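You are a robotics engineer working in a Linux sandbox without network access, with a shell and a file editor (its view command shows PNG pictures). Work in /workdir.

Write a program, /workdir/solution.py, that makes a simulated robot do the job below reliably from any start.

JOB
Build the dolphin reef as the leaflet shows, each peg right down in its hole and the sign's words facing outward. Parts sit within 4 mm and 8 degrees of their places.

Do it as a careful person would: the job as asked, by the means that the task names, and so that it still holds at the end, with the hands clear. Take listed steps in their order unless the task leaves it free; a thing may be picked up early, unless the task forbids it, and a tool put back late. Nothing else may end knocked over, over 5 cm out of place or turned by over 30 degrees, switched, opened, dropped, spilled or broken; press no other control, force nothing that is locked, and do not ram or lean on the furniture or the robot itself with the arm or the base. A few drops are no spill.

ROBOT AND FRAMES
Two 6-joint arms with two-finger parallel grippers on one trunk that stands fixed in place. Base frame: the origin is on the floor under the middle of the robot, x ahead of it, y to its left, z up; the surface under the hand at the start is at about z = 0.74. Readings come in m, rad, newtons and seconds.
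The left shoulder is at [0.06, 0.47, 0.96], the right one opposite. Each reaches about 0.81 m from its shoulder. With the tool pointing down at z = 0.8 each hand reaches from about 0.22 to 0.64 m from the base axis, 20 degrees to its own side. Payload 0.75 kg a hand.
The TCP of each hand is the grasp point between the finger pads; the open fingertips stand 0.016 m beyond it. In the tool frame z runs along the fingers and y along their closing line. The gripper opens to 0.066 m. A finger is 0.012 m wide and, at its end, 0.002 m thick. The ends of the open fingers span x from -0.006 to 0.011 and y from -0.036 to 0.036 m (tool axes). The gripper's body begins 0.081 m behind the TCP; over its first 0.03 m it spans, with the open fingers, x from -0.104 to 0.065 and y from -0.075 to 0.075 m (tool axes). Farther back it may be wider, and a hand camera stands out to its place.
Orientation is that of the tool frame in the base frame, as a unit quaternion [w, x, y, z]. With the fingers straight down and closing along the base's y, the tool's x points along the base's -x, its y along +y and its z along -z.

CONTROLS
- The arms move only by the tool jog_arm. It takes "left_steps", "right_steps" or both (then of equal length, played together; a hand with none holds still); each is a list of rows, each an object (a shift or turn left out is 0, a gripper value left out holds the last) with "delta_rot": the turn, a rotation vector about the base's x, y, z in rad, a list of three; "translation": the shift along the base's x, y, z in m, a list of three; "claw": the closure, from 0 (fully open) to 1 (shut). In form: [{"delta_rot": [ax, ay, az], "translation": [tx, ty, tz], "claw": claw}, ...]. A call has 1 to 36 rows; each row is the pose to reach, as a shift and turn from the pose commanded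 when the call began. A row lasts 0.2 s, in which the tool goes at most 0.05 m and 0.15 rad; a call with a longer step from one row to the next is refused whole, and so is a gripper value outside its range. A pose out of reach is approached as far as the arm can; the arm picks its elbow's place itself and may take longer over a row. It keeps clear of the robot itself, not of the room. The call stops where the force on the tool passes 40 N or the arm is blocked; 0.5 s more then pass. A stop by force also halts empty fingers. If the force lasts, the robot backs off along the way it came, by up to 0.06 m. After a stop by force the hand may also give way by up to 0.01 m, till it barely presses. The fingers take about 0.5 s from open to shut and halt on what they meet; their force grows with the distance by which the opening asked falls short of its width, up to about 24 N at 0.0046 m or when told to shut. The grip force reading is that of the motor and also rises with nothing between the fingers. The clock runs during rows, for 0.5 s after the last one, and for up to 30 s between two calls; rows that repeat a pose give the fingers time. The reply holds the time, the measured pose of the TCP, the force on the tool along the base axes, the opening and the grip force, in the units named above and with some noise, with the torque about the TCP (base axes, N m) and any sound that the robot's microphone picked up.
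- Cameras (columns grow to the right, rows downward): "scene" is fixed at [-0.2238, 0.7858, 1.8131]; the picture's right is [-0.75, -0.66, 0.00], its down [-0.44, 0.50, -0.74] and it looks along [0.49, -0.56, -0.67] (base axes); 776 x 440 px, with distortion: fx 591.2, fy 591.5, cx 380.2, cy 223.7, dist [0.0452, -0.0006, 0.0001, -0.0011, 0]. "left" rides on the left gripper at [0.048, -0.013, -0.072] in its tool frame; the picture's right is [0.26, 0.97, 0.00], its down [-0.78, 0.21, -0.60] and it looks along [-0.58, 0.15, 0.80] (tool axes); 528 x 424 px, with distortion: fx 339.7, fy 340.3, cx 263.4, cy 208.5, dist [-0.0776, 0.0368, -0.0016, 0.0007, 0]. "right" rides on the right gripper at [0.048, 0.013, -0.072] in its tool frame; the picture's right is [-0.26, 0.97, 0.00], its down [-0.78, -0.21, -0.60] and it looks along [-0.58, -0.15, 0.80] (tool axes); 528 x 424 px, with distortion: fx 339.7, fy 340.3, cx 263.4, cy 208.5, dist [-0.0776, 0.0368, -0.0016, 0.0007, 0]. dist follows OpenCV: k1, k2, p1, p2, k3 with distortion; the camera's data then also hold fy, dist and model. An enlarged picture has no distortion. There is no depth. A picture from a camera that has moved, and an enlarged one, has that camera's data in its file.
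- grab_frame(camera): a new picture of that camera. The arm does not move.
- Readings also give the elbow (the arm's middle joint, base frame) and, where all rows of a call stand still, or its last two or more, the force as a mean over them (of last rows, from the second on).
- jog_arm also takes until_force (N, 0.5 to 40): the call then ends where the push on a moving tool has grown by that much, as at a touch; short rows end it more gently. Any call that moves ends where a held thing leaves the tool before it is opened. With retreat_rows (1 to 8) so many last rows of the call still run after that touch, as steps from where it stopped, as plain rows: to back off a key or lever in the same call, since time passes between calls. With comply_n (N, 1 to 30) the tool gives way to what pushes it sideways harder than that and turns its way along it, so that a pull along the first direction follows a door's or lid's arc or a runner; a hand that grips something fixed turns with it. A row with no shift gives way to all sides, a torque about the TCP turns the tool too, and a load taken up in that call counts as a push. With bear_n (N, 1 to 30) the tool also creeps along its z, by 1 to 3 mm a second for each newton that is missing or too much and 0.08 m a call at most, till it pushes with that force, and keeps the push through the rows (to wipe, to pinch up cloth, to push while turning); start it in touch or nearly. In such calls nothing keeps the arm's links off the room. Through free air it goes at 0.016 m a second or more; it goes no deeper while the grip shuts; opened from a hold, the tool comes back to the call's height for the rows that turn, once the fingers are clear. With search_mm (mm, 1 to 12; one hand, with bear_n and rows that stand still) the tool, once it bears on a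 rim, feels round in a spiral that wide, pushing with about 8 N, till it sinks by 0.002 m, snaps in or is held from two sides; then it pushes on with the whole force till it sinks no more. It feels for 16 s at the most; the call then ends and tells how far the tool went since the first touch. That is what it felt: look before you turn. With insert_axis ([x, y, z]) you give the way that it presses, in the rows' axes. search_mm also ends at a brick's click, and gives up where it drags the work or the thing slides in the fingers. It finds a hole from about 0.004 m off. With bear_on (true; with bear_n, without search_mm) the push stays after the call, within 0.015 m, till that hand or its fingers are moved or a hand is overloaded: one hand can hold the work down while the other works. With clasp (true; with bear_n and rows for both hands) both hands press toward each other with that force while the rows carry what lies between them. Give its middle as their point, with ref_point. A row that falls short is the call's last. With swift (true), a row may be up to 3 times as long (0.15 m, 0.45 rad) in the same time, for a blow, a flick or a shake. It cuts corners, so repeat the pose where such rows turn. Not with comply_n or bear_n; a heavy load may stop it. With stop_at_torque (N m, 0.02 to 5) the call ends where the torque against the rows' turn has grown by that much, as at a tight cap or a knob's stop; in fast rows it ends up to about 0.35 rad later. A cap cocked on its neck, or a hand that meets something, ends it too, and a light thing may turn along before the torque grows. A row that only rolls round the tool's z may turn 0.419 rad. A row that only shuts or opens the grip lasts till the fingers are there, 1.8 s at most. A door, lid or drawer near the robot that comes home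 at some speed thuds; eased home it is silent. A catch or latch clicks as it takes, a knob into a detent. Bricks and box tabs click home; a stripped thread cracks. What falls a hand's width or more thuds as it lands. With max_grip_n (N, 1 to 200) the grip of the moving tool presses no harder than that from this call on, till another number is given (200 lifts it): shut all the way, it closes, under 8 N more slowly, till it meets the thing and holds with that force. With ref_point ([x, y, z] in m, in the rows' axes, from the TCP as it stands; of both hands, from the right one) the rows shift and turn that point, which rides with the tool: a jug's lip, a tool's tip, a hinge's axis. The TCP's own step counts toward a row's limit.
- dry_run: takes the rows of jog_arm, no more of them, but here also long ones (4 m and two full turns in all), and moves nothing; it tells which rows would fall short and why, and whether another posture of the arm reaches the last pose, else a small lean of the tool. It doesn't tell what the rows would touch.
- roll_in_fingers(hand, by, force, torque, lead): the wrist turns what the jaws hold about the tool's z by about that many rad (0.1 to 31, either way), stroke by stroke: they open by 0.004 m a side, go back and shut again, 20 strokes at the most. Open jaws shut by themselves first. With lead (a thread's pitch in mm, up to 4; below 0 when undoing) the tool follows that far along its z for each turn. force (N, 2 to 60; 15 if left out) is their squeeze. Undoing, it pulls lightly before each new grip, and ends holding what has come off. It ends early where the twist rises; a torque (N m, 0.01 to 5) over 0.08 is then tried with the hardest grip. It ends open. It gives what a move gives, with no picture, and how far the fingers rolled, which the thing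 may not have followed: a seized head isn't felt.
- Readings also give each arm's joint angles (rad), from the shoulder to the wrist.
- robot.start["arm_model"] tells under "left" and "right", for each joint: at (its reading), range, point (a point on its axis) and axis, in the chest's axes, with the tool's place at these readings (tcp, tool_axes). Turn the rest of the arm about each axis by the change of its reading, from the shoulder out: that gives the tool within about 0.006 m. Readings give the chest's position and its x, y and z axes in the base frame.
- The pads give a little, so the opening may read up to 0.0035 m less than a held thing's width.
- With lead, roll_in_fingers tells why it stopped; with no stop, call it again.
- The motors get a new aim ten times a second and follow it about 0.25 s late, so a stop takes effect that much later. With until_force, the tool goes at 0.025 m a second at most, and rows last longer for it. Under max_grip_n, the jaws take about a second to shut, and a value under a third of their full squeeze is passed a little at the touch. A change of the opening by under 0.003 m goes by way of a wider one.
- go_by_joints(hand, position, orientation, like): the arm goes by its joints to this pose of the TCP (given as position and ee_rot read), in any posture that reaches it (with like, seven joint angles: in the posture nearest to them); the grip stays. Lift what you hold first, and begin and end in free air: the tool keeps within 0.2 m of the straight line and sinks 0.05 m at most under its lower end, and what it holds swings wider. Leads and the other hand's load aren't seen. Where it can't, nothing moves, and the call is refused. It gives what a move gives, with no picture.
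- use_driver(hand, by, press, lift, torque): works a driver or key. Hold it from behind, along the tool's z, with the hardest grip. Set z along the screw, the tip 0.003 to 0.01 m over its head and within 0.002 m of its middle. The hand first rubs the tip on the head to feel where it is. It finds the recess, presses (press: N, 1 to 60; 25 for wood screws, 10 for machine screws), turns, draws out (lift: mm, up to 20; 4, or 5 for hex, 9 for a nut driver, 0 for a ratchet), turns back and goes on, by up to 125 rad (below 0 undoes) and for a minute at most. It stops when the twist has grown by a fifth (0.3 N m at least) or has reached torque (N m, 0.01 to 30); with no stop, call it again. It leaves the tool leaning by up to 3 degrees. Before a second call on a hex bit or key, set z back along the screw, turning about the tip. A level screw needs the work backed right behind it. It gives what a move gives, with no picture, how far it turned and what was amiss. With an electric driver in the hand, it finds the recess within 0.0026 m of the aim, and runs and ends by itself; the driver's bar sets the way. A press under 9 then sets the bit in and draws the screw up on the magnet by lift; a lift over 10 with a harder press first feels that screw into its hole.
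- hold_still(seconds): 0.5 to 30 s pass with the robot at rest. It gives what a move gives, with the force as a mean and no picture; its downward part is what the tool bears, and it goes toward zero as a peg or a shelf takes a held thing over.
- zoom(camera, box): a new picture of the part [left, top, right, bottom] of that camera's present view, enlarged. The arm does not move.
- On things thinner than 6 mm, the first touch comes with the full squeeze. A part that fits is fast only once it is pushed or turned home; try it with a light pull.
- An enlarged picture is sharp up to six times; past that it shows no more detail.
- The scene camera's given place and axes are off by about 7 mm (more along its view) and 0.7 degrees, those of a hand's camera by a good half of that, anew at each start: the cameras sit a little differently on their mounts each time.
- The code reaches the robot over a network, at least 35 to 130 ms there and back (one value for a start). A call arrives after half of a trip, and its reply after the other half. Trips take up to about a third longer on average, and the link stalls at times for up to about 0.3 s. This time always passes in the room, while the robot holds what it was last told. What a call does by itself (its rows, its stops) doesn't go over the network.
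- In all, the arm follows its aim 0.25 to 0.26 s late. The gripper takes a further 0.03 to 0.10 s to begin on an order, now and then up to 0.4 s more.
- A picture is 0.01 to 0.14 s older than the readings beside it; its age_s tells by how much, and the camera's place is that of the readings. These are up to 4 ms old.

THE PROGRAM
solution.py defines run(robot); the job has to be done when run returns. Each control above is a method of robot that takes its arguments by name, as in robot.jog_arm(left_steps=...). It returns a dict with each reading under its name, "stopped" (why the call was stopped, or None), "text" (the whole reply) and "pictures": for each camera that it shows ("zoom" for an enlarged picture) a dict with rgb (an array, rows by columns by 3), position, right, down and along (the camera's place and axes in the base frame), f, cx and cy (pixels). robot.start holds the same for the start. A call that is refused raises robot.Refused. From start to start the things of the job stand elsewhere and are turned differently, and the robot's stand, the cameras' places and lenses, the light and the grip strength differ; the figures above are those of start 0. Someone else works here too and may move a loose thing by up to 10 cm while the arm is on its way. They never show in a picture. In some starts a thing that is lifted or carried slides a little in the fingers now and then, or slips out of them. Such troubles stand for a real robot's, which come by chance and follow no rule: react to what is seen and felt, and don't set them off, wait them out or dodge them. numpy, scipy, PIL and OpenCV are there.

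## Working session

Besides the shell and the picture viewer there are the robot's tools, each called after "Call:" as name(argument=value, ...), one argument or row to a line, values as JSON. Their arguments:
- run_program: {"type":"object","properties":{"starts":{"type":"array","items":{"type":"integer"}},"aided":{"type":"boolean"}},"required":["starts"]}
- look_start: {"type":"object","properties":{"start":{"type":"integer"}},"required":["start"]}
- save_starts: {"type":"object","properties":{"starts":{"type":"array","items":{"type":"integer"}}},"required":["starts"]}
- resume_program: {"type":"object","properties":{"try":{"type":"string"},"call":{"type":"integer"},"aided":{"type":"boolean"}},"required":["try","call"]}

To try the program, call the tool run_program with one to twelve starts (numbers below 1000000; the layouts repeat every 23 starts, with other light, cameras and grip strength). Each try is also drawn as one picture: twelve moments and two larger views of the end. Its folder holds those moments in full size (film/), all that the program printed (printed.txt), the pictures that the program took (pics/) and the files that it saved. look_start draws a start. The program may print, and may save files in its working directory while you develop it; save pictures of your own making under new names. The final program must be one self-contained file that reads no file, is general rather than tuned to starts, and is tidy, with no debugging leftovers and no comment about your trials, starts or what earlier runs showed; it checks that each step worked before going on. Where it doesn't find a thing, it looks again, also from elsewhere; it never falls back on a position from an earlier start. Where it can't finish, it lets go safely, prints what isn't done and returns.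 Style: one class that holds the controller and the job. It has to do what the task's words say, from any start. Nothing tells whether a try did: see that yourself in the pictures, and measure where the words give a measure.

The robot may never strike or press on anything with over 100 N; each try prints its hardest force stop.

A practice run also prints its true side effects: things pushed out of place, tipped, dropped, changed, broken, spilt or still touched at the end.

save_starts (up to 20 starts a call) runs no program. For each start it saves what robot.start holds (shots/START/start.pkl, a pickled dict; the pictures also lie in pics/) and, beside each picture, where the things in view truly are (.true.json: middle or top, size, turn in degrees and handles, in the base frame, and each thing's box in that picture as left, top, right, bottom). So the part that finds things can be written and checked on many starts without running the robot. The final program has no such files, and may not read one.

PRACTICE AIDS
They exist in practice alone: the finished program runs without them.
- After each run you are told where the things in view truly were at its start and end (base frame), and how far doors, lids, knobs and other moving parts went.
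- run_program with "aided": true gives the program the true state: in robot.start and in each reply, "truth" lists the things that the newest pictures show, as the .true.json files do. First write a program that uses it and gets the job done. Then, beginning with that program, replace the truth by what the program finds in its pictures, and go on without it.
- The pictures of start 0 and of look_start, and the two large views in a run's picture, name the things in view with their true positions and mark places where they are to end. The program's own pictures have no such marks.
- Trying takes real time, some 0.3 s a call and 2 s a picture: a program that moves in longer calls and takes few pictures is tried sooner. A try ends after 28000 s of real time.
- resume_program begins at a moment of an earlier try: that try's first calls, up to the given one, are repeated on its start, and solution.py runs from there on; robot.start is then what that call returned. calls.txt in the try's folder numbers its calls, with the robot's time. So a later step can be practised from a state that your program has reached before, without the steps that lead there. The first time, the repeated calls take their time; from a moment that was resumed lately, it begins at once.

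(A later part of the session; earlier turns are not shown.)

```bash
cd /workdir && cat src/c_vision.py src/d_arms.py
```

```text
# ---------------------------------------------------------------- pictures

# Paints in log chroma (red/green, green/blue): hue in degrees, spread across it, least and most saturation.
PAINTS = {
    "blue": (213, 0.16, 0.30, 2.5), "green": (134, 0.17, 0.28, 2.0), "pink": (-17, 0.15, 0.28, 1.2),
    "orange": (46, 0.11, 0.62, 2.0), "dolphin": (50, 0.10, 0.45, 1.3), "turtle": (54, 0.11, 0.25, 1.2),
    "base": (41, 0.10, 0.18, 1.0), "board": (61, 0.07, 0.18, 0.7), "peg": (57, 0.10, 0.25, 1.0),
    "sign": (72, 0.06, 0.06, 0.27), "black": (0, 0.14, -0.12, 0.12),
}


def table_white(rgb):
    """The colour cast of a picture, from its bright and pale parts."""
    pixels = cv2.blur(rgb, (5, 5))[::4, ::4].reshape(-1, 3) + 1.0
    top = pixels.max(1)
    pale = pixels[(pixels.min(1) > 0.64 * top) & (top >= np.median(top)) & (top < 252)]
    return np.median(pale / pale.mean(1)[:, None], 0) if len(pale) > 50 else np.ones(3)


def make_view(camera, picture, white):
    image = (picture["rgb"] / white).astype(np.float32)
    return SimpleNamespace(camera=camera, image=image, f=picture["f"], blurred={},
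                           centre=np.array([picture["cx"], picture["cy"]]) - 0.38,
                           size=np.array(image.shape[1::-1]))


def project(view, points):
    """Pixels of points given in the camera's frame."""
    return view.centre + view.f * points[..., :2] / np.maximum(points[..., 2:], 1e-3)


def blurred(view, step):
    if step not in view.blurred:
        view.blurred[step] = cv2.GaussianBlur(view.image, (0, 0), 0.25 + 0.45 * step)
    return view.blurred[step]


def likeness(colours, paint):
    """How well colours fit a paint, from 0 to 1."""
    hue, spread, least, most = PAINTS[paint]
    logs = np.log(colours + 6)
    a, b = logs[..., 0] - logs[..., 1], logs[..., 1] - logs[..., 2]
    c, s = np.float32(np.cos(hue * DEG)), np.float32(np.sin(hue * DEG))
    along, across = a * c + b * s, b * c - a * s
    top = np.maximum(np.maximum(colours[..., 0], colours[..., 1]), colours[..., 2])
    beyond = np.maximum(0, np.maximum(least * top / (top + 12) - along, along - most))
    fit = np.exp(-0.5 * (np.square(across / spread) + np.square(beyond / 0.07)))
    return fit / (1 + (top / 95) ** 6) if paint == "black" else fit


def edge_likeness(inside, outside, paint):
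    """How well the colours on both sides of an edge fit the border of that paint."""
    if paint in ("hole", "stripe"):
        contrast = np.log((outside.sum(-1) + 30) / (inside.sum(-1) + 30))
        if paint == "hole":
            return np.clip(0.05 + 2.2 * contrast, 0.03, 1)
        return np.clip(-4 * contrast, 0, 1) * (0.2 + 0.8 * likeness(outside, "blue"))
    return (0.04 + 0.96 * likeness(inside, paint)) * (1 - 0.55 * likeness(outside, paint))


def find_edges(view, pixels, normals, paints, step, count=9):
    """Edges along each pixel's normal, up to count steps away: their offsets and strengths."""
    stops = np.arange(-count - 3, count + 4) * step
    tangents = normals[:, ::-1] * (1, -1)
    line = pixels[:, None] + stops[:, None] * normals[:, None]
    lines = np.concatenate([line + k * step * tangents[:, None] for k in (-1.5, 0, 1.5)]).astype(np.float32)
    colours = cv2.remap(blurred(view, step), lines, None, cv2.INTER_LINEAR, borderMode=cv2.BORDER_REPLICATE)
    left, middle, right = colours.reshape(3, len(pixels), -1, 3)
    profile = (left + middle + right) / 3
    rise = profile[:, 2:] - profile[:, :-2]
    slope = norm(2 * rise - rise.mean(-1, keepdims=True))
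    before, here, after = slope[:, 1:-3], slope[:, 2:-2], slope[:, 3:-1]
    offsets = stops[3:-3] + step * np.clip(0.5 * (after - before) / (2 * here - before - after + 1e-6), -1, 1)
    floor = 7 + 0.07 * profile[:, 3:-3].mean(-1)
    strength = here ** 2 / (here ** 2 + floor ** 2 + 3 * np.square(right - left)[:, 3:-3].sum(-1))
    strength *= (here >= before) & (here > after)
    for paint in set(paints):
        rows, k = paints == paint, 1 if paint == "stripe" else 2
        strength[rows] *= edge_likeness(profile[rows, 3 - k:-3 - k], profile[rows, 3 + k:k - 3], paint)
    return offsets, strength


def edge_maps(view, paint, step):
    """For 12 outward directions, how much each place of the shrunk picture looks like the paint's border."""
    if (paint, step) not in view.blurred:
        image = cv2.resize(blurred(view, step), None, fx=1 / step, fy=1 / step, interpolation=cv2.INTER_LINEAR)
        size, maps = image.shape[1::-1], []
        moved = [cv2.warpAffine(image, np.array([[1, 0, -1.2 * np.cos(a)], [0, 1, -1.2 * np.sin(a)]]), size,
                                borderMode=cv2.BORDER_REPLICATE) for a in np.arange(12) * np.pi / 6]
        change = [np.square(moved[k] - moved[k - 6]) @ np.ones(3, np.float32) for k in range(6)]
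        floor = np.square(8 + 0.1 * image[..., 1])
        for k in range(12):
            strength = change[k % 6] / (change[k % 6] + floor + 2 * change[(k + 3) % 6])
            strength = cv2.dilate(strength * edge_likeness(moved[k - 6], moved[k], paint), np.ones((3, 3)))
            maps.append(cv2.GaussianBlur(strength, (0, 0), 1.0))
        view.blurred[paint, step] = np.array(maps)
    return view.blurred[paint, step]


def shift_scores(view, pixels, normals, paints, step, count):
    """Mean border likeness of an outline for every shift of up to count steps each way."""
    scores = np.zeros((2 * count + 1, 2 * count + 1), np.float32)
    cells = np.round((pixels + 0.5) / step - 0.5).astype(int) - count
    turns = np.round(np.arctan2(normals[:, 1], normals[:, 0]) * 6 / np.pi).astype(int) % 12
    for (u, v), turn, paint in zip(cells.tolist(), turns.tolist(), paints.tolist()):
        patch = edge_maps(view, paint, step)[turn, max(v, 0):max(v + len(scores), 0), max(u, 0):max(u + len(scores), 0)]
        top, left = max(-v, 0), max(-u, 0)
        scores[top:top + patch.shape[0], left:left + patch.shape[1]] += patch - 0.15
    return 0.15 + scores / max(len(pixels), 1)


def pixel_gradients(view, T, points, normals):
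    """Pixels and pixel normals of outline points, and how a twist of the body moves them along the normals."""
    seen, out = apply(T, points), normals @ T[:3, :3].T
    flat = norm(out[:, :2])[:, None]
    gain = view.f / np.maximum(seen[:, 2:], 1e-3) / flat
    return project(view, seen), out[:, :2] / flat, gain * np.hstack([normals, np.cross(points, normals)])


def match_edges(offsets, strength, expected, width):
    """The likeliest edge near each expected offset: how far off it lies and how sure it is."""
    weights = strength * np.exp(-0.5 * np.square((offsets - expected[:, None]) / width))
    sharp = weights ** 2
    return (sharp * offsets).sum(1) / (sharp.sum(1) + 1e-12) - expected, weights.max(1)


def camera_pose(picture):
    u, _, v = np.linalg.svd(np.column_stack([picture["right"], picture["down"], picture["along"]]))
    return pose(u @ v, picture["position"])


def in_sight(screens, eye, points, skip=None):
    """Which points can be seen from the eye past the solids and balls."""
    solids, centres, radii = screens
    rays, lengths = unit(points - eye), norm(points - eye)
    along = rays @ (centres - eye).T
    hidden = (np.square(centres - eye).sum(1) - along ** 2 < radii ** 2) & (along > 0) & (along < lengths[:, None])
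    clear = ~hidden.any(1)
    for name, (solid, T) in solids.items():
        if name != skip and np.any(norm(np.cross(rays[clear], apply(T, solid.centre) - eye)) < solid.radius):
            grow = -0.6 * MM if solid.radius > 0.12 else 0.6 * MM
            clear[clear] = ray_depths(solid, apply(inv(T), eye), rays[clear] @ T[:3, :3], grow) > lengths[clear]
    return clear


def rough_matches(traces, cov, random):
    """Changes of the states that bring outlines near their edges in one view, and the step to go on with."""
    view, pixels = traces[0].view, np.vstack([t.pixels for t in traces])
    J = np.vstack([t.gradients @ t.lift for t in traces])
    doubt = np.sqrt(((J @ cov) * J).sum(1).mean())
    if doubt < 4:
        return [np.zeros(len(cov))], 1 if doubt < 1 else 2 if doubt < 2.5 else 3
    values, vectors = np.linalg.eigh(cov)
    changes = random.normal(size=(80, len(cov))) * np.sqrt(np.abs(values)) @ vectors.T
    changes *= np.linspace(0, 1.5, len(changes))[:, None] ** 0.5
    step = int(np.clip(norm(pixels.std(0)) / 22, 2, 4))
    count = int(min(4 * doubt / step + 2, 50))
    offsets = np.stack(np.meshgrid(*[np.arange(-count, count + 1) * step] * 2), -1)
    paints, found = np.concatenate([t.paints for t in traces]), []
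    for change in changes:
        moved = [pixel_gradients(view, t.pose @ from_twist(t.lift @ change), t.points, t.normals) for t in traces]
        places, directions = np.vstack([m[0] for m in moved]), np.vstack([m[1] for m in moved])
        back = (pixels - places).mean(0)
        if any(norm(places + back - other[3]).mean() < 0.6 * step for other in found):
            continue
        scores = shift_scores(view, places + back, directions, paints, step, count)
        scores -= 0.005 * np.square(offsets / doubt).sum(-1)
        best = back + offsets.reshape(-1, 2)[scores.argmax()]
        found.append((scores.max(), change, directions @ best, places + back))
    found.sort(key=lambda match: -match[0])
    gain = np.linalg.solve(50 * np.eye(len(cov)) + cov @ J.T @ J, cov @ J.T)
    return [change + gain @ miss for _, change, miss, _ in found[:3]], step


def edge_update(traces, cov, change, step):
    """One round of the Kalman update: the new change of the states, their covariance, and each point's sureness."""
    lift = np.vstack([t.lift for t in traces])
    spread = lift @ cov @ lift.T + np.diag(np.tile(np.repeat([0.08 * MM, 0.05 * DEG], 3) ** 2, len(traces)))
    edges = [find_edges(t.view, t.pixels, t.directions, t.paints, step) for t in traces]
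    anchor = twists = (lift @ change).reshape(-1, 6)
    for width in (4, 3, 2.5, 2, 1.5, 1.5):
        blocks, pulls, sureness = [], [], []
        for trace, (offsets, strength), twist, start in zip(traces, edges, twists, anchor):
            miss, sure = match_edges(offsets, strength, trace.gradients @ (twist - start), width * step)
            rough = np.where(trace.paints == "base", 0.5, 0.12) * MM / trace.pixel_size
            weights = sure ** 2 / (4 * (0.25 * step ** 2 + rough ** 2))
            blocks.append(trace.gradients.T @ (trace.gradients * weights[:, None]))
            pulls.append(trace.gradients.T @ (weights * miss) + blocks[-1] @ twist)
            sureness.append(sure)
        information = block_diag(*blocks)
        blend = np.linalg.inv(np.eye(len(spread)) + information @ spread)
        pull = blend @ np.concatenate(pulls)
        twists = (spread @ pull).reshape(-1, 6)
    shrink = cov @ lift.T @ blend @ information @ lift @ cov
    return cov @ lift.T @ pull, cov - (shrink + shrink.T) / 2, sureness


# ---------------------------------------------------------------- the arms

HANDS = ("left", "right")
OTHER = {"left": "right", "right": "left"}
SIDE = {"left": -1.0, "right": 1.0}
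SHOULDERS = {hand: np.array([0.06, -0.47 * SIDE[hand], 0.96]) for hand in HANDS}
UPPER_ARM, FOREARM, HAND_LENGTH, CRANK = 0.30585, 0.3, 0.1997, 0.196
JOINTS_LOW = np.array([-1.2, -0.9, 0.42, -2.9, 0.2, -2.98])
JOINTS_HIGH = np.array([1.7, 1.2, 2.7, 2.9, 2.12, 2.98])
REST = {"left": np.array([0.0, -0.3, 1.7, 0, 1.5, 0]), "right": np.array([0.25, -0.3, 1.7, 0, 1.5, 0])}
WIDE_OPEN = 66 * MM
FINGERTIP = np.array([4.5, 0, 15]) * MM


def read_pose(reply, hand):
    return pose(Rotation.from_quat(np.roll(reply[f"{hand}_ee_rot"], -1)).as_matrix(), reply[f"{hand}_position"])


def arm_links(hand, q):
    """The places of shoulder, elbow and wrist, the joints' axes and the tool's pose at joint angles q."""
    s, q = SIDE[hand], np.moveaxis(q, -1, 0)
    waist = rz(s * q[0])
    forearm = waist @ ry(q[1] + q[2]) @ rz(s * q[3])
    tool = forearm @ ry(q[4]) @ rz(s * q[5])
    elbow = SHOULDERS[hand] + UPPER_ARM * (waist @ ry(q[1] + CRANK))[..., 2]
    wrist = elbow + FOREARM * forearm[..., 2]
    axes = [s * waist[..., 2], waist[..., 1], waist[..., 1], s * forearm[..., 2], forearm[..., 1], s * tool[..., 2]]
    places = np.broadcast_arrays(SHOULDERS[hand], SHOULDERS[hand], elbow, wrist, wrist, wrist)
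    return np.stack(places, -2), np.stack(axes, -2), pose(tool, wrist + HAND_LENGTH * tool[..., 2])


def tool_pose(hand, q):
    return arm_links(hand, q)[2]


def joint_twists(hand, q):
    """How each joint moves the tool, as twists in the tool's frame."""
    places, axes, T = arm_links(hand, q)
    return adjoint(inv(T)) @ np.hstack([np.cross(places, axes), axes]).T


def read_joints(reply, hand):
    """The joint angles, made finer than their encoders' steps by the reading of the tool's pose."""
    q = np.delete(reply[f"{hand}_joint angles"], 2)
    J, miss = joint_twists(hand, q), to_twist(inv(tool_pose(hand, q)) @ read_pose(reply, hand))
    return q + J.T @ np.linalg.solve(J @ J.T + np.diag(np.repeat([0.2, 3.5], 3) ** 2), miss)


def solve_arm(hand, T):
    """The joint angles for tool poses, elbow up; not a number where a pose is too far."""
    s, wrist = SIDE[hand], T[..., :3, 3] - HAND_LENGTH * T[..., :3, 2] - SHOULDERS[hand]
    cosine = (np.square(wrist).sum(-1) - UPPER_ARM ** 2 - FOREARM ** 2) / (2 * UPPER_ARM * FOREARM)
    bend = np.arccos(np.where(np.abs(cosine) <= 1, cosine, np.nan))
    bearing = np.arctan2(wrist[..., 1], wrist[..., 0])
    lean = np.arctan2(norm(wrist[..., :2]), wrist[..., 2])
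    lean = lean - np.arctan2(FOREARM * np.sin(bend), UPPER_ARM + FOREARM * cosine)
    M = np.swapaxes(rz(bearing) @ ry(lean + bend), -1, -2) @ T[..., :3, :3]
    return np.stack([s * bearing, lean - CRANK, bend + CRANK, s * np.arctan2(M[..., 1, 2], M[..., 0, 2]),
                     np.arccos(np.clip(M[..., 2, 2], -1, 1)), s * np.arctan2(M[..., 2, 1], -M[..., 2, 0])], -1)


def joint_room(q):
    """How far joint angles are from their nearest limit; below 0 where they cannot be taken."""
    return np.nan_to_num(np.minimum(q - JOINTS_LOW, JOINTS_HIGH - q).min(-1), nan=-1)


def posture_cost(q):
    """Grows near the joints' limits, with a stretched elbow and with a straight or twisted wrist."""
    near = np.exp(-np.maximum(0, np.minimum(q - JOINTS_LOW, JOINTS_HIGH - q)) / (0.1, 0.06, 0.2, 0.2, 0.15, 0.12))
    return np.where(joint_room(q) > 0, 3 * near.sum(-1) + 0.15 * q[..., 3] ** 2, np.inf)


def joint_loads(hand, q):
    """The torques of the arm's own weight."""
    places, axes, T = arm_links(hand, q)
    shoulder, elbow, wrist = (places[..., k, :] for k in (0, 2, 3))
    loads = np.zeros(np.shape(q))
    for newtons, centre, joints in ((7.8, 0.3 * shoulder + 0.7 * elbow, 2), (7.4, 0.4 * elbow + 0.6 * wrist, 3),
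                                    (7.4, wrist + 0.09 * T[..., :3, 2], 6)):
        loads[..., :joints] += (np.cross(centre[..., None, :] - places, -newtons * UP) * axes).sum(-1)[..., :joints]
    return loads


def friction_lead(hand, q, way):
    """How far the command must lie beyond q for the joints to get there from that way (-1 to 1)."""
    loads = joint_loads(hand, q)
    friction = (3, 9.5, 6.5, 2, 3, 3) + np.abs(loads) * (0, 1.45, 0, 0, 0, 0)
    return (way * friction - (0, 3.3, 6.5, 0, 0, 0) - loads * (0, 2.9, 0, 15, 9, 0)) / 1000


@functools.lru_cache(None)
def hand_balls(hand):
    """Balls (x, y, z, radius) that cover the shut gripper, and which way each goes as it opens."""
    balls = []
    for z in (15, 12, 7, 0, -9, -20, -33, -50, -68):
        back = min(16 - z, 66)
        radius = min(0.9 + 0.17 * back, 12)
        for x in np.linspace(radius - 0.5 - 0.37 * back, 9.5 + 0.2 * back + 7 * (z < -45) - radius, 3):
            balls += [(x, side * (0.1 * back + radius), z, radius, side) for side in (-1, 1)]
    balls += [(x, y, -97, 22, 0) for x in (-4, 13) for y in (-60, -30, 0, 30, 60)]
    balls += [(0, -22, -142, 36, 0), (0, 22, -142, 36, 0), (0, 0, -190, 42, 0), (-50, 0, -138, 32, 0),
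              (-86, -8, -116, 29, 0), (-86, 8, -116, 29, 0), (56, 15 * SIDE[hand], -82, 15, 0)]
    balls = np.array(balls)
    return balls[:, :3] * MM, balls[:, 3] * MM, np.outer(balls[:, 4], (0, 0.5, 0))


def gripper_balls(hand, T, opening):
    centres, radii, parting = hand_balls(hand)
    return apply(T, centres + np.asarray(opening)[..., None, None] * parting), radii


def arm_balls(hand, q):
    places = arm_links(hand, q)[0]
    shoulder, elbow, wrist = (places[..., k:k + 1, :] for k in (0, 2, 3))
    knee = shoulder + 0.3 * (rz(SIDE[hand] * q[..., 0]) @ ry(q[..., 1]))[..., None, :, 2]
    shares = np.linspace(0, 1, 7)[:, None]
    centres = np.concatenate([shoulder + shares[1:] * (knee - shoulder), elbow + shares[:-1] * (wrist - elbow)], -2)
    return centres, np.full(12, 0.05)


def ball_gaps(centres, radii, others, other_radii):
    """The least gap between sets of balls and one other set."""
    squares = np.square(centres).sum(-1)[..., None] + np.square(others).sum(-1) - 2 * centres @ others.T
    return (np.sqrt(np.abs(squares)) - radii[:, None] - other_radii).min((-1, -2))


# ---------------------------------------------------------------- grips

GRIP = np.dtype([("pose", float, (4, 4)), ("width", float), ("opening", float), ("cost", float)])


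def pinches(part):
    """Where the fingertips may pinch a part, in mm: the middle, the span between them, the cost of holding it so."""
    def flat(thickness, faces, rims):
        return ([((x, 0, z), (0, thickness, 0), cost) for x, z, cost in faces]
                + [(((a + x) / 2, 0, (b + z) / 2), (x - a, 0, z - b), cost) for a, b, x, z, cost in rims])

    if part.endswith("wave"):
        top = {"short": 58, "medium": 92, "tall": 125}[part.split()[0]]
        return flat(18, [(-1, z, z / 35) for z in np.linspace(13, top - 10, top // 18)] + [(18, top - 10, top / 20)],
                    [(-15, z, 10, z, 0.8 + z / 35) for z in {58: (22,), 92: (36, 54), 125: (45, 62, 80)}[top]]
                    + [(-15, top - 16, 30, top - 16, 1 + top / 35), (-13, top - 6, 28.5, top - 20, 2 + top / 35)])
    if part.endswith("dolphin"):
        scale, rise = {"small": (0.772, 1.7), "medium": (1, 0), "large": (1.257, -1.9)}[part.split()[0]]
        spots = ((2, 20, 24, 0.3), (14, 23.4, 22.5, 0.2), (-12, 15.7, 21, 0.3), (24, 24.7, 21, 0.1), (-25, 11, 17, 0.5))
        return [((scale * x, 0, scale * z + rise), ry(-slope) @ rx(roll) @ (0, scale * width, 0), abs(x) / 8)
                for x, z, width, slope in spots for roll in (np.arange(-2, 4) * np.pi / 6 if abs(x) > 20 else (0,))]
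    if part == "turtle":
        return [((-1.5, 0, 14.5), rz(slew) @ rx(roll) @ (0, 36, 0), 3 * abs(roll) + 2 * abs(slew))
                for roll in (0, -0.25, 0.25) for slew in (0, -0.4, 0.4)] + [((26, 0, 15), (0, 10, 0), 12)]
    if part == "sign":
        return flat(8, [(x, 14, abs(x) / 8) for x in (0, -14, 14, -28, 28)], [(x, 0, x, 26, 9) for x in (-31, 31)])
    faces, rims = {
        "seaweed": ([(0, 11), (0, 20), (0, 34), (0, 48), (0, 60)], [(-13, 26, 13, 26), (-18, 52, 12.5, 36)]),
        "pink coral": ([(0, 11), (0, 20), (0, 32), (18, 21)], [(-25, 25, 25, 25), (-15.3, 36.2, 17.7, 14.1)]),
        "orange coral": ([(0, 11), (0, 20), (0, 32), (0, 44), (25, 30)],
                         [(-30.5, 34, 30.5, 34), (-19.5, 43.4, 27.5, 24.4), (-2.8, 50.5, 27, 23.6)])}[part]
    faces, rims = {*faces, *((-x, z) for x, z in faces)}, {*rims, *((-x, z, -a, b) for a, b, x, z in rims)}
    return flat(12, [(x, z, z / 25 + abs(x) / 10) for x, z in sorted(faces)],
                [(a, b, x, z, 2.5 + abs(z - b) / 25) for a, b, x, z in sorted(rims)])


def grip_openings(field, grips):
    """How wide the fingers open to come in past the part's own shape; 0 where they cannot."""
    openings, way_in = np.zeros(len(grips)), grips.pose @ shift(0, 0, -np.arange(0, 60, 6)[:, None] * MM)
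    for spare in (5, 12, 20):
        opening = np.minimum(grips.width + spare * MM, WIDE_OPEN)
        centres, radii = gripper_balls("right", way_in, opening)
        openings = np.where((distances(field, centres) - radii).min((0, 2)) > (0.5 + spare / 8) * MM, opening, openings)
    return openings


def make_grips(part, field):
    """The tool's poses in the part's frame at which the gripper can come in and shut on it."""
    grips, deeper = [], 4 * MM if part == "turtle" or part.endswith("dolphin") else 0
    length, width = LEAFLET[part][2]
    for middle, span, cost in pinches(part) + [((0, 0, -7), (length, 0, 0), 6), ((0, 0, -7), (0, width, 0), 5)]:
        down = unit(np.cross(span, np.cross(span, (0.001, 0, 1))))
        facing = np.column_stack([np.cross(unit(span), down), unit(span), down])
        for angle, flip in itertools.product(np.arange(0, 360, 5 if part == "turtle" else 10) * DEG, (0, np.pi)):
            T = pose(facing @ ry(angle) @ rz(flip), np.array(middle) * MM) @ shift(*deeper * UP - FINGERTIP)
            grips.append((T, norm(span) * MM, 0, cost))
    grips = np.rec.array(grips, GRIP)
    grips.opening = grip_openings(field, grips)
    grips.cost += 0.1 * (20 - (grips.opening - grips.width) / MM)
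    centres, radii = gripper_balls("right", grips.pose, grips.width)
    slack = np.where(radii < 3 * MM, 2.5 * MM, 1.2 * MM)
    return grips[(grips.opening > 0) & np.all(distances(field, centres) > radii - slack, 1)]


def askew(grips, field, slew):
    """The same grips come at from one side, so that the part turns a little as the fingers shut."""
    grips, pivots = grips.copy(), pose(np.eye(3), apply(grips.pose, FINGERTIP[None])[:, 0])
    grips.pose = pivots @ pose(rz(slew)) @ inv(pivots) @ grips.pose
    grips.width += 20 * MM * abs(slew)
    grips.opening = grip_openings(field, grips)
    grips.width -= 20 * MM * abs(slew)
    return grips


def tightness(gaps, least):
    """The cost of passing things with such gaps."""
    return np.where(gaps > least, 3 * np.exp(np.minimum(least - gaps, 0) / (4 * MM)), np.inf)


# ---------------------------------------------------------------- the bench

TABLE = 0.74
PEG_LENGTH = 13 * MM
PLANTS = ("seaweed", "pink coral", "orange coral")
FIXTURES = ("base", "coral board", "dolphin board")
FINGERS = {f"{hand} finger {side:+}": (hand, side) for hand in HANDS for side in (-1, 1)}
NODES = ["scene", *HANDS, *(f"{hand} {what}" for hand in HANDS for what in ("arm", "camera")), *FINGERS, *SHAPES]
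SLOTS = {name: slice(6 * k, 6 * k + 6) for k, name in enumerate(NODES)}
BEND_SLOTS = {hand: slice(6 * len(NODES) + 12 * k, 6 * len(NODES) + 12 * k + 12) for k, hand in enumerate(HANDS)}
STATES = 6 * len(NODES) + 24

# Where the parts are set up to dry, in their boards' frames.
DRYING = {
    "orange coral": ("coral board", (-50, -85, 0)), "pink coral": ("coral board", (50, -85, 0)),
    "sign": ("dolphin board", (-58, -85, 0)), "large dolphin": ("dolphin board", (0, 90, 28)),
    "medium dolphin": ("dolphin board", (-52, 5, 28)), "small dolphin": ("dolphin board", (76, 5, 28)),
}
# Room that the arms keep out of, in the base's frame; the robot's stand is in the robot's.
KEEP_OUT = {
    "leaflet": [(x, y, z) for x in (-250, 170) for y, z in ((138, -42), (230, 223), (240, 223), (335, -42))],
    "parcel": block((290, 450), (225, 355), (-42, 50)),
    "other kit": block((-950, -560), (-160, 130), (-42, 20)),
    "side wall": block((625, 900), (-900, 600), (-100, 1200)),
    "stand": block((-300, 200), (-700, 700), (600, 835)),
}
OPAQUE = ("leaflet", "parcel", "stand")
STANDOFF = 0.065
HANDOVER_COST = 5
FAIR_FIT, GOOD_FIT = 0.33, 0.45
LOOKOUTS = [("left", 0.11, -22), ("left", 0.26, 0), ("left", 0.43, -3),
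            ("right", -0.44, 2), ("right", -0.29, 0), ("right", -0.12, 10)]
```

```bash
cd /workdir && cat src/e_belief.py src/f_motion.py
```

```text
class Trouble(Exception):
    """A step did not work out."""


class ReefBuilder:
    """Builds the dolphin reef.

    One Kalman filter holds where the cameras, hands and things truly are. Each of them is a node with a pose in
    its parent's frame; pictures correct the nodes by matching the outlines of their shapes to edges.
    """

    def __init__(self, robot):
        self.robot = robot
        self.solids = {name: make_solid(*shape) for name, shape in SHAPES.items()}
        self.fields = {name: distance_field(solid) for name, solid in self.solids.items()}
        self.corners = {part: spread_points(self.solids[part].verts, 40) for part in LEAFLET}
        self.grips = {part: make_grips(part, self.fields[part]) for part in LEAFLET}
        self.rests = {name: rest_poses(solid, self.fields[name]) if name in LEAFLET
                      else [shift(0, 0, -solid.verts[:, 2].min())] for name, solid in self.solids.items()}
        self.solids.update({name: make_solid(*finger_shape(side)) for name, (_, side) in FINGERS.items()})
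        self.zones = {name: make_solid([(points, "")]) for name, points in KEEP_OUT.items()}
        self.whites = {camera: table_white(picture["rgb"]) for camera, picture in robot.start["pictures"].items()}
        self.local, self.parent, self.cov = {}, {}, np.zeros((STATES, STATES))
        self.bends = {hand: np.zeros(12) for hand in HANDS}
        self.joints, self.opening, self.aim = {}, {}, {}
        self.random = np.random.default_rng(0)
        self.put("scene", None, camera_pose(robot.start["pictures"]["scene"]), (7, 7, 12), 0.7)
        for hand in HANDS:
            self.aim[hand] = read_pose(robot.start, hand)
            self.put(f"{hand} arm", None, shift(*SHOULDERS[hand]), 1.2, 0.12)
            self.put(hand, f"{hand} arm", np.eye(4), 0.6, 0.2)
            mount = inv(self.aim[hand]) @ camera_pose(robot.start["pictures"][hand])
            self.put(f"{hand} camera", hand, mount, (2.5, 2.5, 4.5), 0.3)
            offsets, sags = (12, 14, 14, 45, 35, 50), (0, 2, 4, 10, 8, 0)
            self.cov[BEND_SLOTS[hand], BEND_SLOTS[hand]] = np.diag(np.square(np.r_[offsets, sags] / 1000))
        self.read(robot.start)

    # ------------------------------------------------------------ where things are

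    def put(self, name, parent, local, mm, degrees):
        """Sets a node anew, with that much doubt."""
        self.local[name], self.parent[name] = local, parent
        self.cov[SLOTS[name]] = self.cov[:, SLOTS[name]] = 0
        self.loosen(name, mm, degrees)

    def loosen(self, name, mm, degrees, axes=np.eye(4)):
        """Adds doubt to a node, along and about the axes of a frame given in the node's own."""
        spread = adjoint(axes) * np.r_[np.ones(3) * mm * MM, np.ones(3) * degrees * DEG]
        self.cov[SLOTS[name], SLOTS[name]] += spread @ spread.T

    def place(self, name):
        """The node's pose in the robot's base frame."""
        if name is None:
            return np.eye(4)
        if name in HANDS:
            return self.true_pose(name, self.joints[name])
        return self.place(self.parent[name]) @ self.local[name]

    def sensitivity(self, name):
        """How the filter's states move the node, as a twist in its own frame."""
        if name is None:
            return np.zeros((6, STATES))
        J = self.sensitivity(self.parent[name])
        if name in HANDS:
            J = adjoint(inv(self.place(name)) @ self.place(self.parent[name])) @ J
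            twists = joint_twists(name, self.joints[name] + self.bending(name, self.joints[name]))
            J[:, BEND_SLOTS[name]] = np.hstack([twists, twists * joint_loads(name, self.joints[name])])
        else:
            J = adjoint(inv(self.local[name])) @ J
        J[:, SLOTS[name]] += np.eye(6)
        return J

    def relative(self, name, frame):
        """The node's pose in another's frame, and how the states move it there."""
        T = inv(self.place(frame)) @ self.place(name)
        return T, self.sensitivity(name) - adjoint(inv(T)) @ self.sensitivity(frame)

    def doubt(self, name, frame):
        """The standard error of the node's position in another's frame, along the worst direction."""
        J = self.relative(name, frame)[1][:3]
        return np.sqrt(np.linalg.eigvalsh(J @ self.cov @ J.T)[-1])

    def attach(self, name, parent):
        """From now on the node moves with this parent."""
        change = np.eye(STATES)
        self.local[name], change[SLOTS[name]] = self.relative(name, parent)
        self.parent[name], self.cov = parent, change @ self.cov @ change.T

    def belief(self):
        return dict(self.local), dict(self.parent), dict(self.bends), self.cov.copy()

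    def believe(self, belief, change=None):
        """Returns to a belief, with its states changed by so much."""
        self.local, self.parent, self.bends, self.cov = (part.copy() for part in belief)
        if change is not None:
            self.local = {name: T @ from_twist(change[SLOTS[name]]) for name, T in self.local.items()}
            self.bends = {hand: bends + change[BEND_SLOTS[hand]] for hand, bends in self.bends.items()}

    def bending(self, hand, q):
        """How far the joints truly are from their readings."""
        return self.bends[hand][:6] + self.bends[hand][6:] * joint_loads(hand, q)

    def true_pose(self, hand, q):
        footing = self.local[f"{hand} arm"] @ shift(*-SHOULDERS[hand])
        return footing @ tool_pose(hand, q + self.bending(hand, q)) @ self.local[hand]

    def joints_for(self, hand, T):
        """The joint readings at which the tool truly has this pose."""
        footing = self.local[f"{hand} arm"] @ shift(*-SHOULDERS[hand])
        q = solve_arm(hand, inv(footing) @ T @ inv(self.local[hand]))
        return q - self.bending(hand, q - self.bends[hand][:6])

    def read(self, reply):
        """Takes in a reply's readings; what was learnt about a hand's momentary error fades as it moves."""
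        for hand in HANDS:
            q = read_joints(reply, hand)
            keep, slot = np.exp(-norm(q - self.joints.get(hand, q)) / 1.5), SLOTS[hand]
            self.local[hand] = from_twist(keep * to_twist(self.local[hand]))
            self.cov[slot] *= keep
            self.cov[:, slot] *= keep
            self.loosen(hand, *np.sqrt(1 - keep ** 2) * np.array([0.6, 0.2]))
            self.joints[hand], self.opening[hand] = q, max(reply[f"{hand}_opening"], 0)
        for finger, (hand, side) in FINGERS.items():
            self.put(finger, hand, shift(0, side * self.opening[hand] / 2, 0), (0, 0.2, 0), 0)

    def things(self):
        return [name for name in SHAPES if name in self.local]

    def held(self, hand):
        return next((part for part in LEAFLET if self.parent.get(part) == hand), None)

    def middle(self, name):
        return apply(self.place(name), self.solids[name].centre)

    def zone_places(self):
        frames = {name: None if name == "stand" else "base" for name in self.zones}
        return {name: self.place(frame) for name, frame in frames.items() if frame is None or frame in self.local}

    def balls(self, hand, q=None, opening=None):
        """Balls that cover a hand and its arm, as they are or at other joint readings."""
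        q = self.joints[hand] if q is None else q
        front = gripper_balls(hand, self.true_pose(hand, q), self.opening[hand] if opening is None else opening)
        rear = arm_balls(hand, q)
        return np.concatenate([front[0], rear[0]], -2), np.concatenate([front[1], rear[1]])

    # ------------------------------------------------------------ seeing

    def look(self, camera, at=None, size=None):
        """A picture about so high around a point, or the camera's whole view."""
        lens = self.robot.start["pictures"][camera]
        node = camera if camera == "scene" else f"{camera} camera"
        whole = np.array(lens["rgb"].shape[1::-1])
        middle = half = whole / 2
        if at is not None:
            seen = apply(inv(self.place(node)), at)
            scale = lens["f"] / max(seen[2], 0.02)
            half = half * np.clip(scale * size / whole[1], 1 / 6, 1)
            middle = np.clip((lens["cx"], lens["cy"]) + scale * seen[:2], half, whole - half)
        reply = self.robot.zoom(camera=camera, box=np.r_[middle - half, middle + half].round().astype(int).tolist())
        if camera in HANDS:
            self.loosen(camera, 0.15, 0.07)
        return make_view(node, reply["pictures"]["zoom"], self.whites[camera])

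    def screens(self, camera):
        """All that can hide something from a camera: solids with their poses, and the arms' balls."""
        solids = {name: (self.solids[name], self.place(name)) for name in self.things() + list(FINGERS)}
        solids.update({name: (self.zones[name], T) for name, T in self.zone_places().items() if name in OPAQUE})
        centres, radii = map(np.concatenate, zip(*(self.balls(h) for h in HANDS if camera != f"{h} camera")))
        return solids, centres[radii > 13 * MM], radii[radii > 13 * MM]

    def trace(self, view, name, screens, spacing=5):
        """The points of a node's outline that the view should show, or None."""
        solid, camera = self.solids[name], self.place(view.camera)
        T = inv(camera) @ screens[0][name][1]
        centre = apply(T, solid.centre)
        depth = max(centre[2], 0.06)
        if centre[2] < -solid.radius or name not in FINGERS and np.any(
                np.abs(project(view, centre) - view.size / 2) > view.size / 2 + 1.5 * view.f * solid.radius / depth):
            return None
        pitch = max(spacing * depth / view.f, 0.8 * MM) * (2 if name in FIXTURES else 1)
        points, normals, edges = outline(solid, inv(T)[:3, 3], pitch)
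        pixels, directions, gradients = pixel_gradients(view, T, points, normals)
        shown = np.all((pixels > 4) & (pixels < view.size - 5), 1) & (apply(T, points)[:, 2] > 0.03)
        shown &= solid.paint[edges] != ""
        shown[shown] = in_sight(screens, camera[:3, 3], apply(camera @ T, points[shown]), name)
        if shown.sum() < 10:
            return None
        return SimpleNamespace(
            view=view, name=name, pose=T, lift=self.relative(name, view.camera)[1], share=shown.mean(),
            points=points[shown], normals=normals[shown], pixels=pixels[shown], directions=directions[shown],
            gradients=gradients[shown], paints=solid.paint[edges[shown]], pixel_size=depth / view.f)

    def traces(self, views, names, spacing=5):
        screens = {camera: self.screens(camera) for camera in {view.camera for view in views}}
        traces = (self.trace(view, name, screens[view.camera], spacing) for view in views for name in names)
        return [trace for trace in traces if trace]

    def fit(self, views, names, least=0.35):
        """Matches the nodes' outlines to the views; gives how well each fits, and keeps a good fit."""
        traces = self.traces(views, names, 9)
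        if not traces:
            return {}
        prior, results = self.belief(), []
        changes, step = rough_matches([t for t in traces if t.view is traces[0].view], self.cov, self.random)
        for change in changes:
            results.append((*self.refine(views, names, prior, change, step), self.belief()))
            if results[-1][0] > 0.6:
                break
        overall, qualities, belief = max(results, key=lambda result: result[0])
        self.believe(belief if overall >= least else prior)
        return qualities if overall >= least else {name: min(q, overall) for name, q in qualities.items()}

    def refine(self, views, names, prior, change, step):
        """An iterated Kalman update from edges, from coarse to fine."""
        for step in [s for s in (6, 4, 3, 2) if s <= step and (s == step or s % 2 == 0)] + [1] * (1 + (step > 1)):
            self.believe(prior, change)
            traces = self.traces(views, names, 5 if step == 1 else 7)
            if not traces:
                return 0, {}
            change, cov, sureness = edge_update(traces, self.cov, change, step)
        self.believe(prior, change)
        self.cov = cov
        qualities = {name: np.concatenate([s for s, t in zip(sureness, traces) if t.name == name]).mean()
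                     for name in {trace.name for trace in traces}}
        return np.concatenate(sureness).mean(), qualities

    # ------------------------------------------------------------ moving

    def free_room(self, points, radii, ignore=()):
        """How far sets of balls stay from the table, the things and the room that is kept out of."""
        gaps = points[..., 2] - TABLE
        for name, T in self.zone_places().items():
            planes = self.zones[name].planes[0] @ inv(T)
            gaps = np.minimum(gaps, (points @ planes[:, :3].T + planes[:, 3]).max(-1))
        for name in self.things():
            if name not in ignore:
                solid, local = self.solids[name], apply(inv(self.place(name)), points)
                near = norm(local - np.clip(local, solid.verts.min(0), solid.verts.max(0))) < radii + 0.03
                gaps[near] = np.minimum(gaps[near], distances(self.fields[name], local[near]))
        return np.minimum((gaps - radii).min(-1), 0.03)

    def clearance(self, hand, q, opening=None, ignore=(), alone=False):
        """How far an arm and its load stay from everything at joint readings q; alone leaves out the other arm."""
        part, (points, radii) = self.held(hand), self.balls(hand, q, opening)
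        if part and part not in ignore:
            load = apply(self.true_pose(hand, q) @ self.local[part], self.corners[part])
            points, radii = np.concatenate([points, load], -2), np.r_[radii, np.full(load.shape[-2], MM)]
        gaps = self.free_room(points, radii, (part, *ignore))
        return gaps if alone else np.minimum(gaps, ball_gaps(points, radii, *self.balls(OTHER[hand])))

    def route(self, hand, goal):
        """Postures through which an arm gets to the goal with room to spare."""
        ends = np.array([self.joints[hand], goal])
        poses, tight = self.true_pose(hand, ends), self.clearance(hand, ends)
        detours = [shift(-back, 0, up) @ poses @ shift(0, 0, -out)
                   for back, up, out in ((0, 0.04, 0), (0, 0, 0.06), (0.03, 0.1, 0), (0.1, 0.16, 0))]
        posts = np.vstack([ends, REST[hand], *(self.joints_for(hand, T) for T in detours)])
        for scatter in (0, 0.15, 0.35):
            pairs = posts[self.random.integers(len(posts), size=(2, 40 if scatter else 0))]
            posts = np.vstack([posts, pairs.mean(0) + scatter * self.random.normal(size=pairs[0].shape)])
            posts = np.vstack([ends, posts[2:][joint_room(posts[2:]) > 0]])
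            posts = np.vstack([ends, posts[2:][self.clearance(hand, posts[2:]) > 8 * MM]])
            lengths = norm((posts[:, None] - posts) * (3, 3, 2, 1, 1, 0.5)) + 0.2
            checked = set()
            while len(checked) < 250:
                before = dijkstra(lengths, indices=1, return_predecessors=True)[1]
                if before[0] < 0:
                    break
                stops = [0]
                while stops[-1] != 1:
                    stops.append(before[stops[-1]])
                for a, b in set(zip(stops, stops[1:])) - checked:
                    checked.add((a, b))
                    path = np.linspace(posts[a], posts[b], int(lengths[a, b] * 14) + 3)
                    away = norm(tool_pose(hand, path)[:, None, :3, 3] - tool_pose(hand, ends)[:, :3, 3])
                    if np.any(self.clearance(hand, path) < np.minimum(0.018, (tight + 0.12 * away).min(1) - 3 * MM)):
                        lengths[a, b] = lengths[b, a] = 0
                        break
                else:
                    return posts[stops[1:]]
        raise Trouble(f"the {hand} arm has no free way")

    def send(self, hand, aims, opening=None):
        """Commands the tool through poses, one a row."""
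        aims = list(aims)
        while aims:
            start, rows = self.aim[hand], []
            while aims and len(rows) < 36 and (not rows or norm(np.array(rows[-1]["delta_rot"])) < 1.5):
                self.aim[hand] = T = aims.pop(0)
                rows.append({"translation": (T - start)[:3, 3].tolist(),
                             "delta_rot": rotvec(T[:3, :3] @ start[:3, :3].T).tolist()})
                if opening is not None:
                    rows[-1]["claw"] = float(np.clip(1 - opening / WIDE_OPEN, 0, 1))
            reply = self.robot.jog_arm(**{f"{hand}_steps": rows})
            self.read(reply)
            if reply["stopped"]:
                self.aim[hand] = read_pose(reply, hand)
                raise Trouble(f"the {hand} arm was stopped: {reply['stopped']}")

    def follow(self, hand, path, relax=True):
        """Leads the joints through a path of readings, ahead of their friction; relaxed, they do not creep on."""
        path = np.vstack([self.joints[hand], path])
        if np.any(joint_room(path[1:]) < min(joint_room(path[0]), 0) - 0.06):
            raise Trouble(f"the {hand} arm cannot reach that far")
        stages = list(zip(path[1:], np.clip(np.diff(path, axis=0) * min(len(path) - 1, 4) / 0.0015, -1, 1)))
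        aims = [self.aim[hand]]
        for q, way in stages + relax * [stages[-1], (path[-1], 0)]:
            aims += pose_steps(aims[-1], tool_pose(hand, q + friction_lead(hand, q, way)), 0.048, 0.14)
        self.send(hand, aims[1:])

    def travel(self, hand, goal):
        """Takes an arm through free air to a posture."""
        path = [self.joints[hand]]
        for post in self.route(hand, goal):
            poses = tool_pose(hand, np.linspace(path[-1], post, 9))
            strides = np.array([to_twist(T) for T in inv(poses[:-1]) @ poses[1:]])
            rows = int(8 * max(norm(strides[:, :3]).max() / 0.03, norm(strides[:, 3:]).max() / 0.095)) + 2
            path += list(path[-1] + (post - path[-1]) * ease(rows)[:, None])
        self.follow(hand, path[1:])

    def glide(self, hand, goal, stride=0.012, relax=True):
        """Moves the tool along a straight line to a true pose, slowing down at the end."""
        line = pose_steps(self.place(hand), goal, stride / 3, 0.02)
        self.follow(hand, self.joints_for(hand, np.array(line[-4::-3][::-1] + line[-2:])), relax)

    def set_opening(self, hand, opening):
        self.send(hand, [self.aim[hand]] * 3, opening)

    def take_up_command(self, hand):
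        """Commands the arm's present pose outright, so that the next rows start from a known one."""
        T = tool_pose(hand, self.joints[hand] + friction_lead(hand, self.joints[hand], 0))
        quaternion = np.roll(Rotation.from_matrix(T[:3, :3]).as_quat(), 1)
        self.read(self.robot.go_by_joints(hand=hand, position=T[:3, 3].tolist(), orientation=quaternion.tolist(),
                                          like=np.insert(self.joints[hand], 2, 0).tolist()))
        self.aim[hand] = T
```

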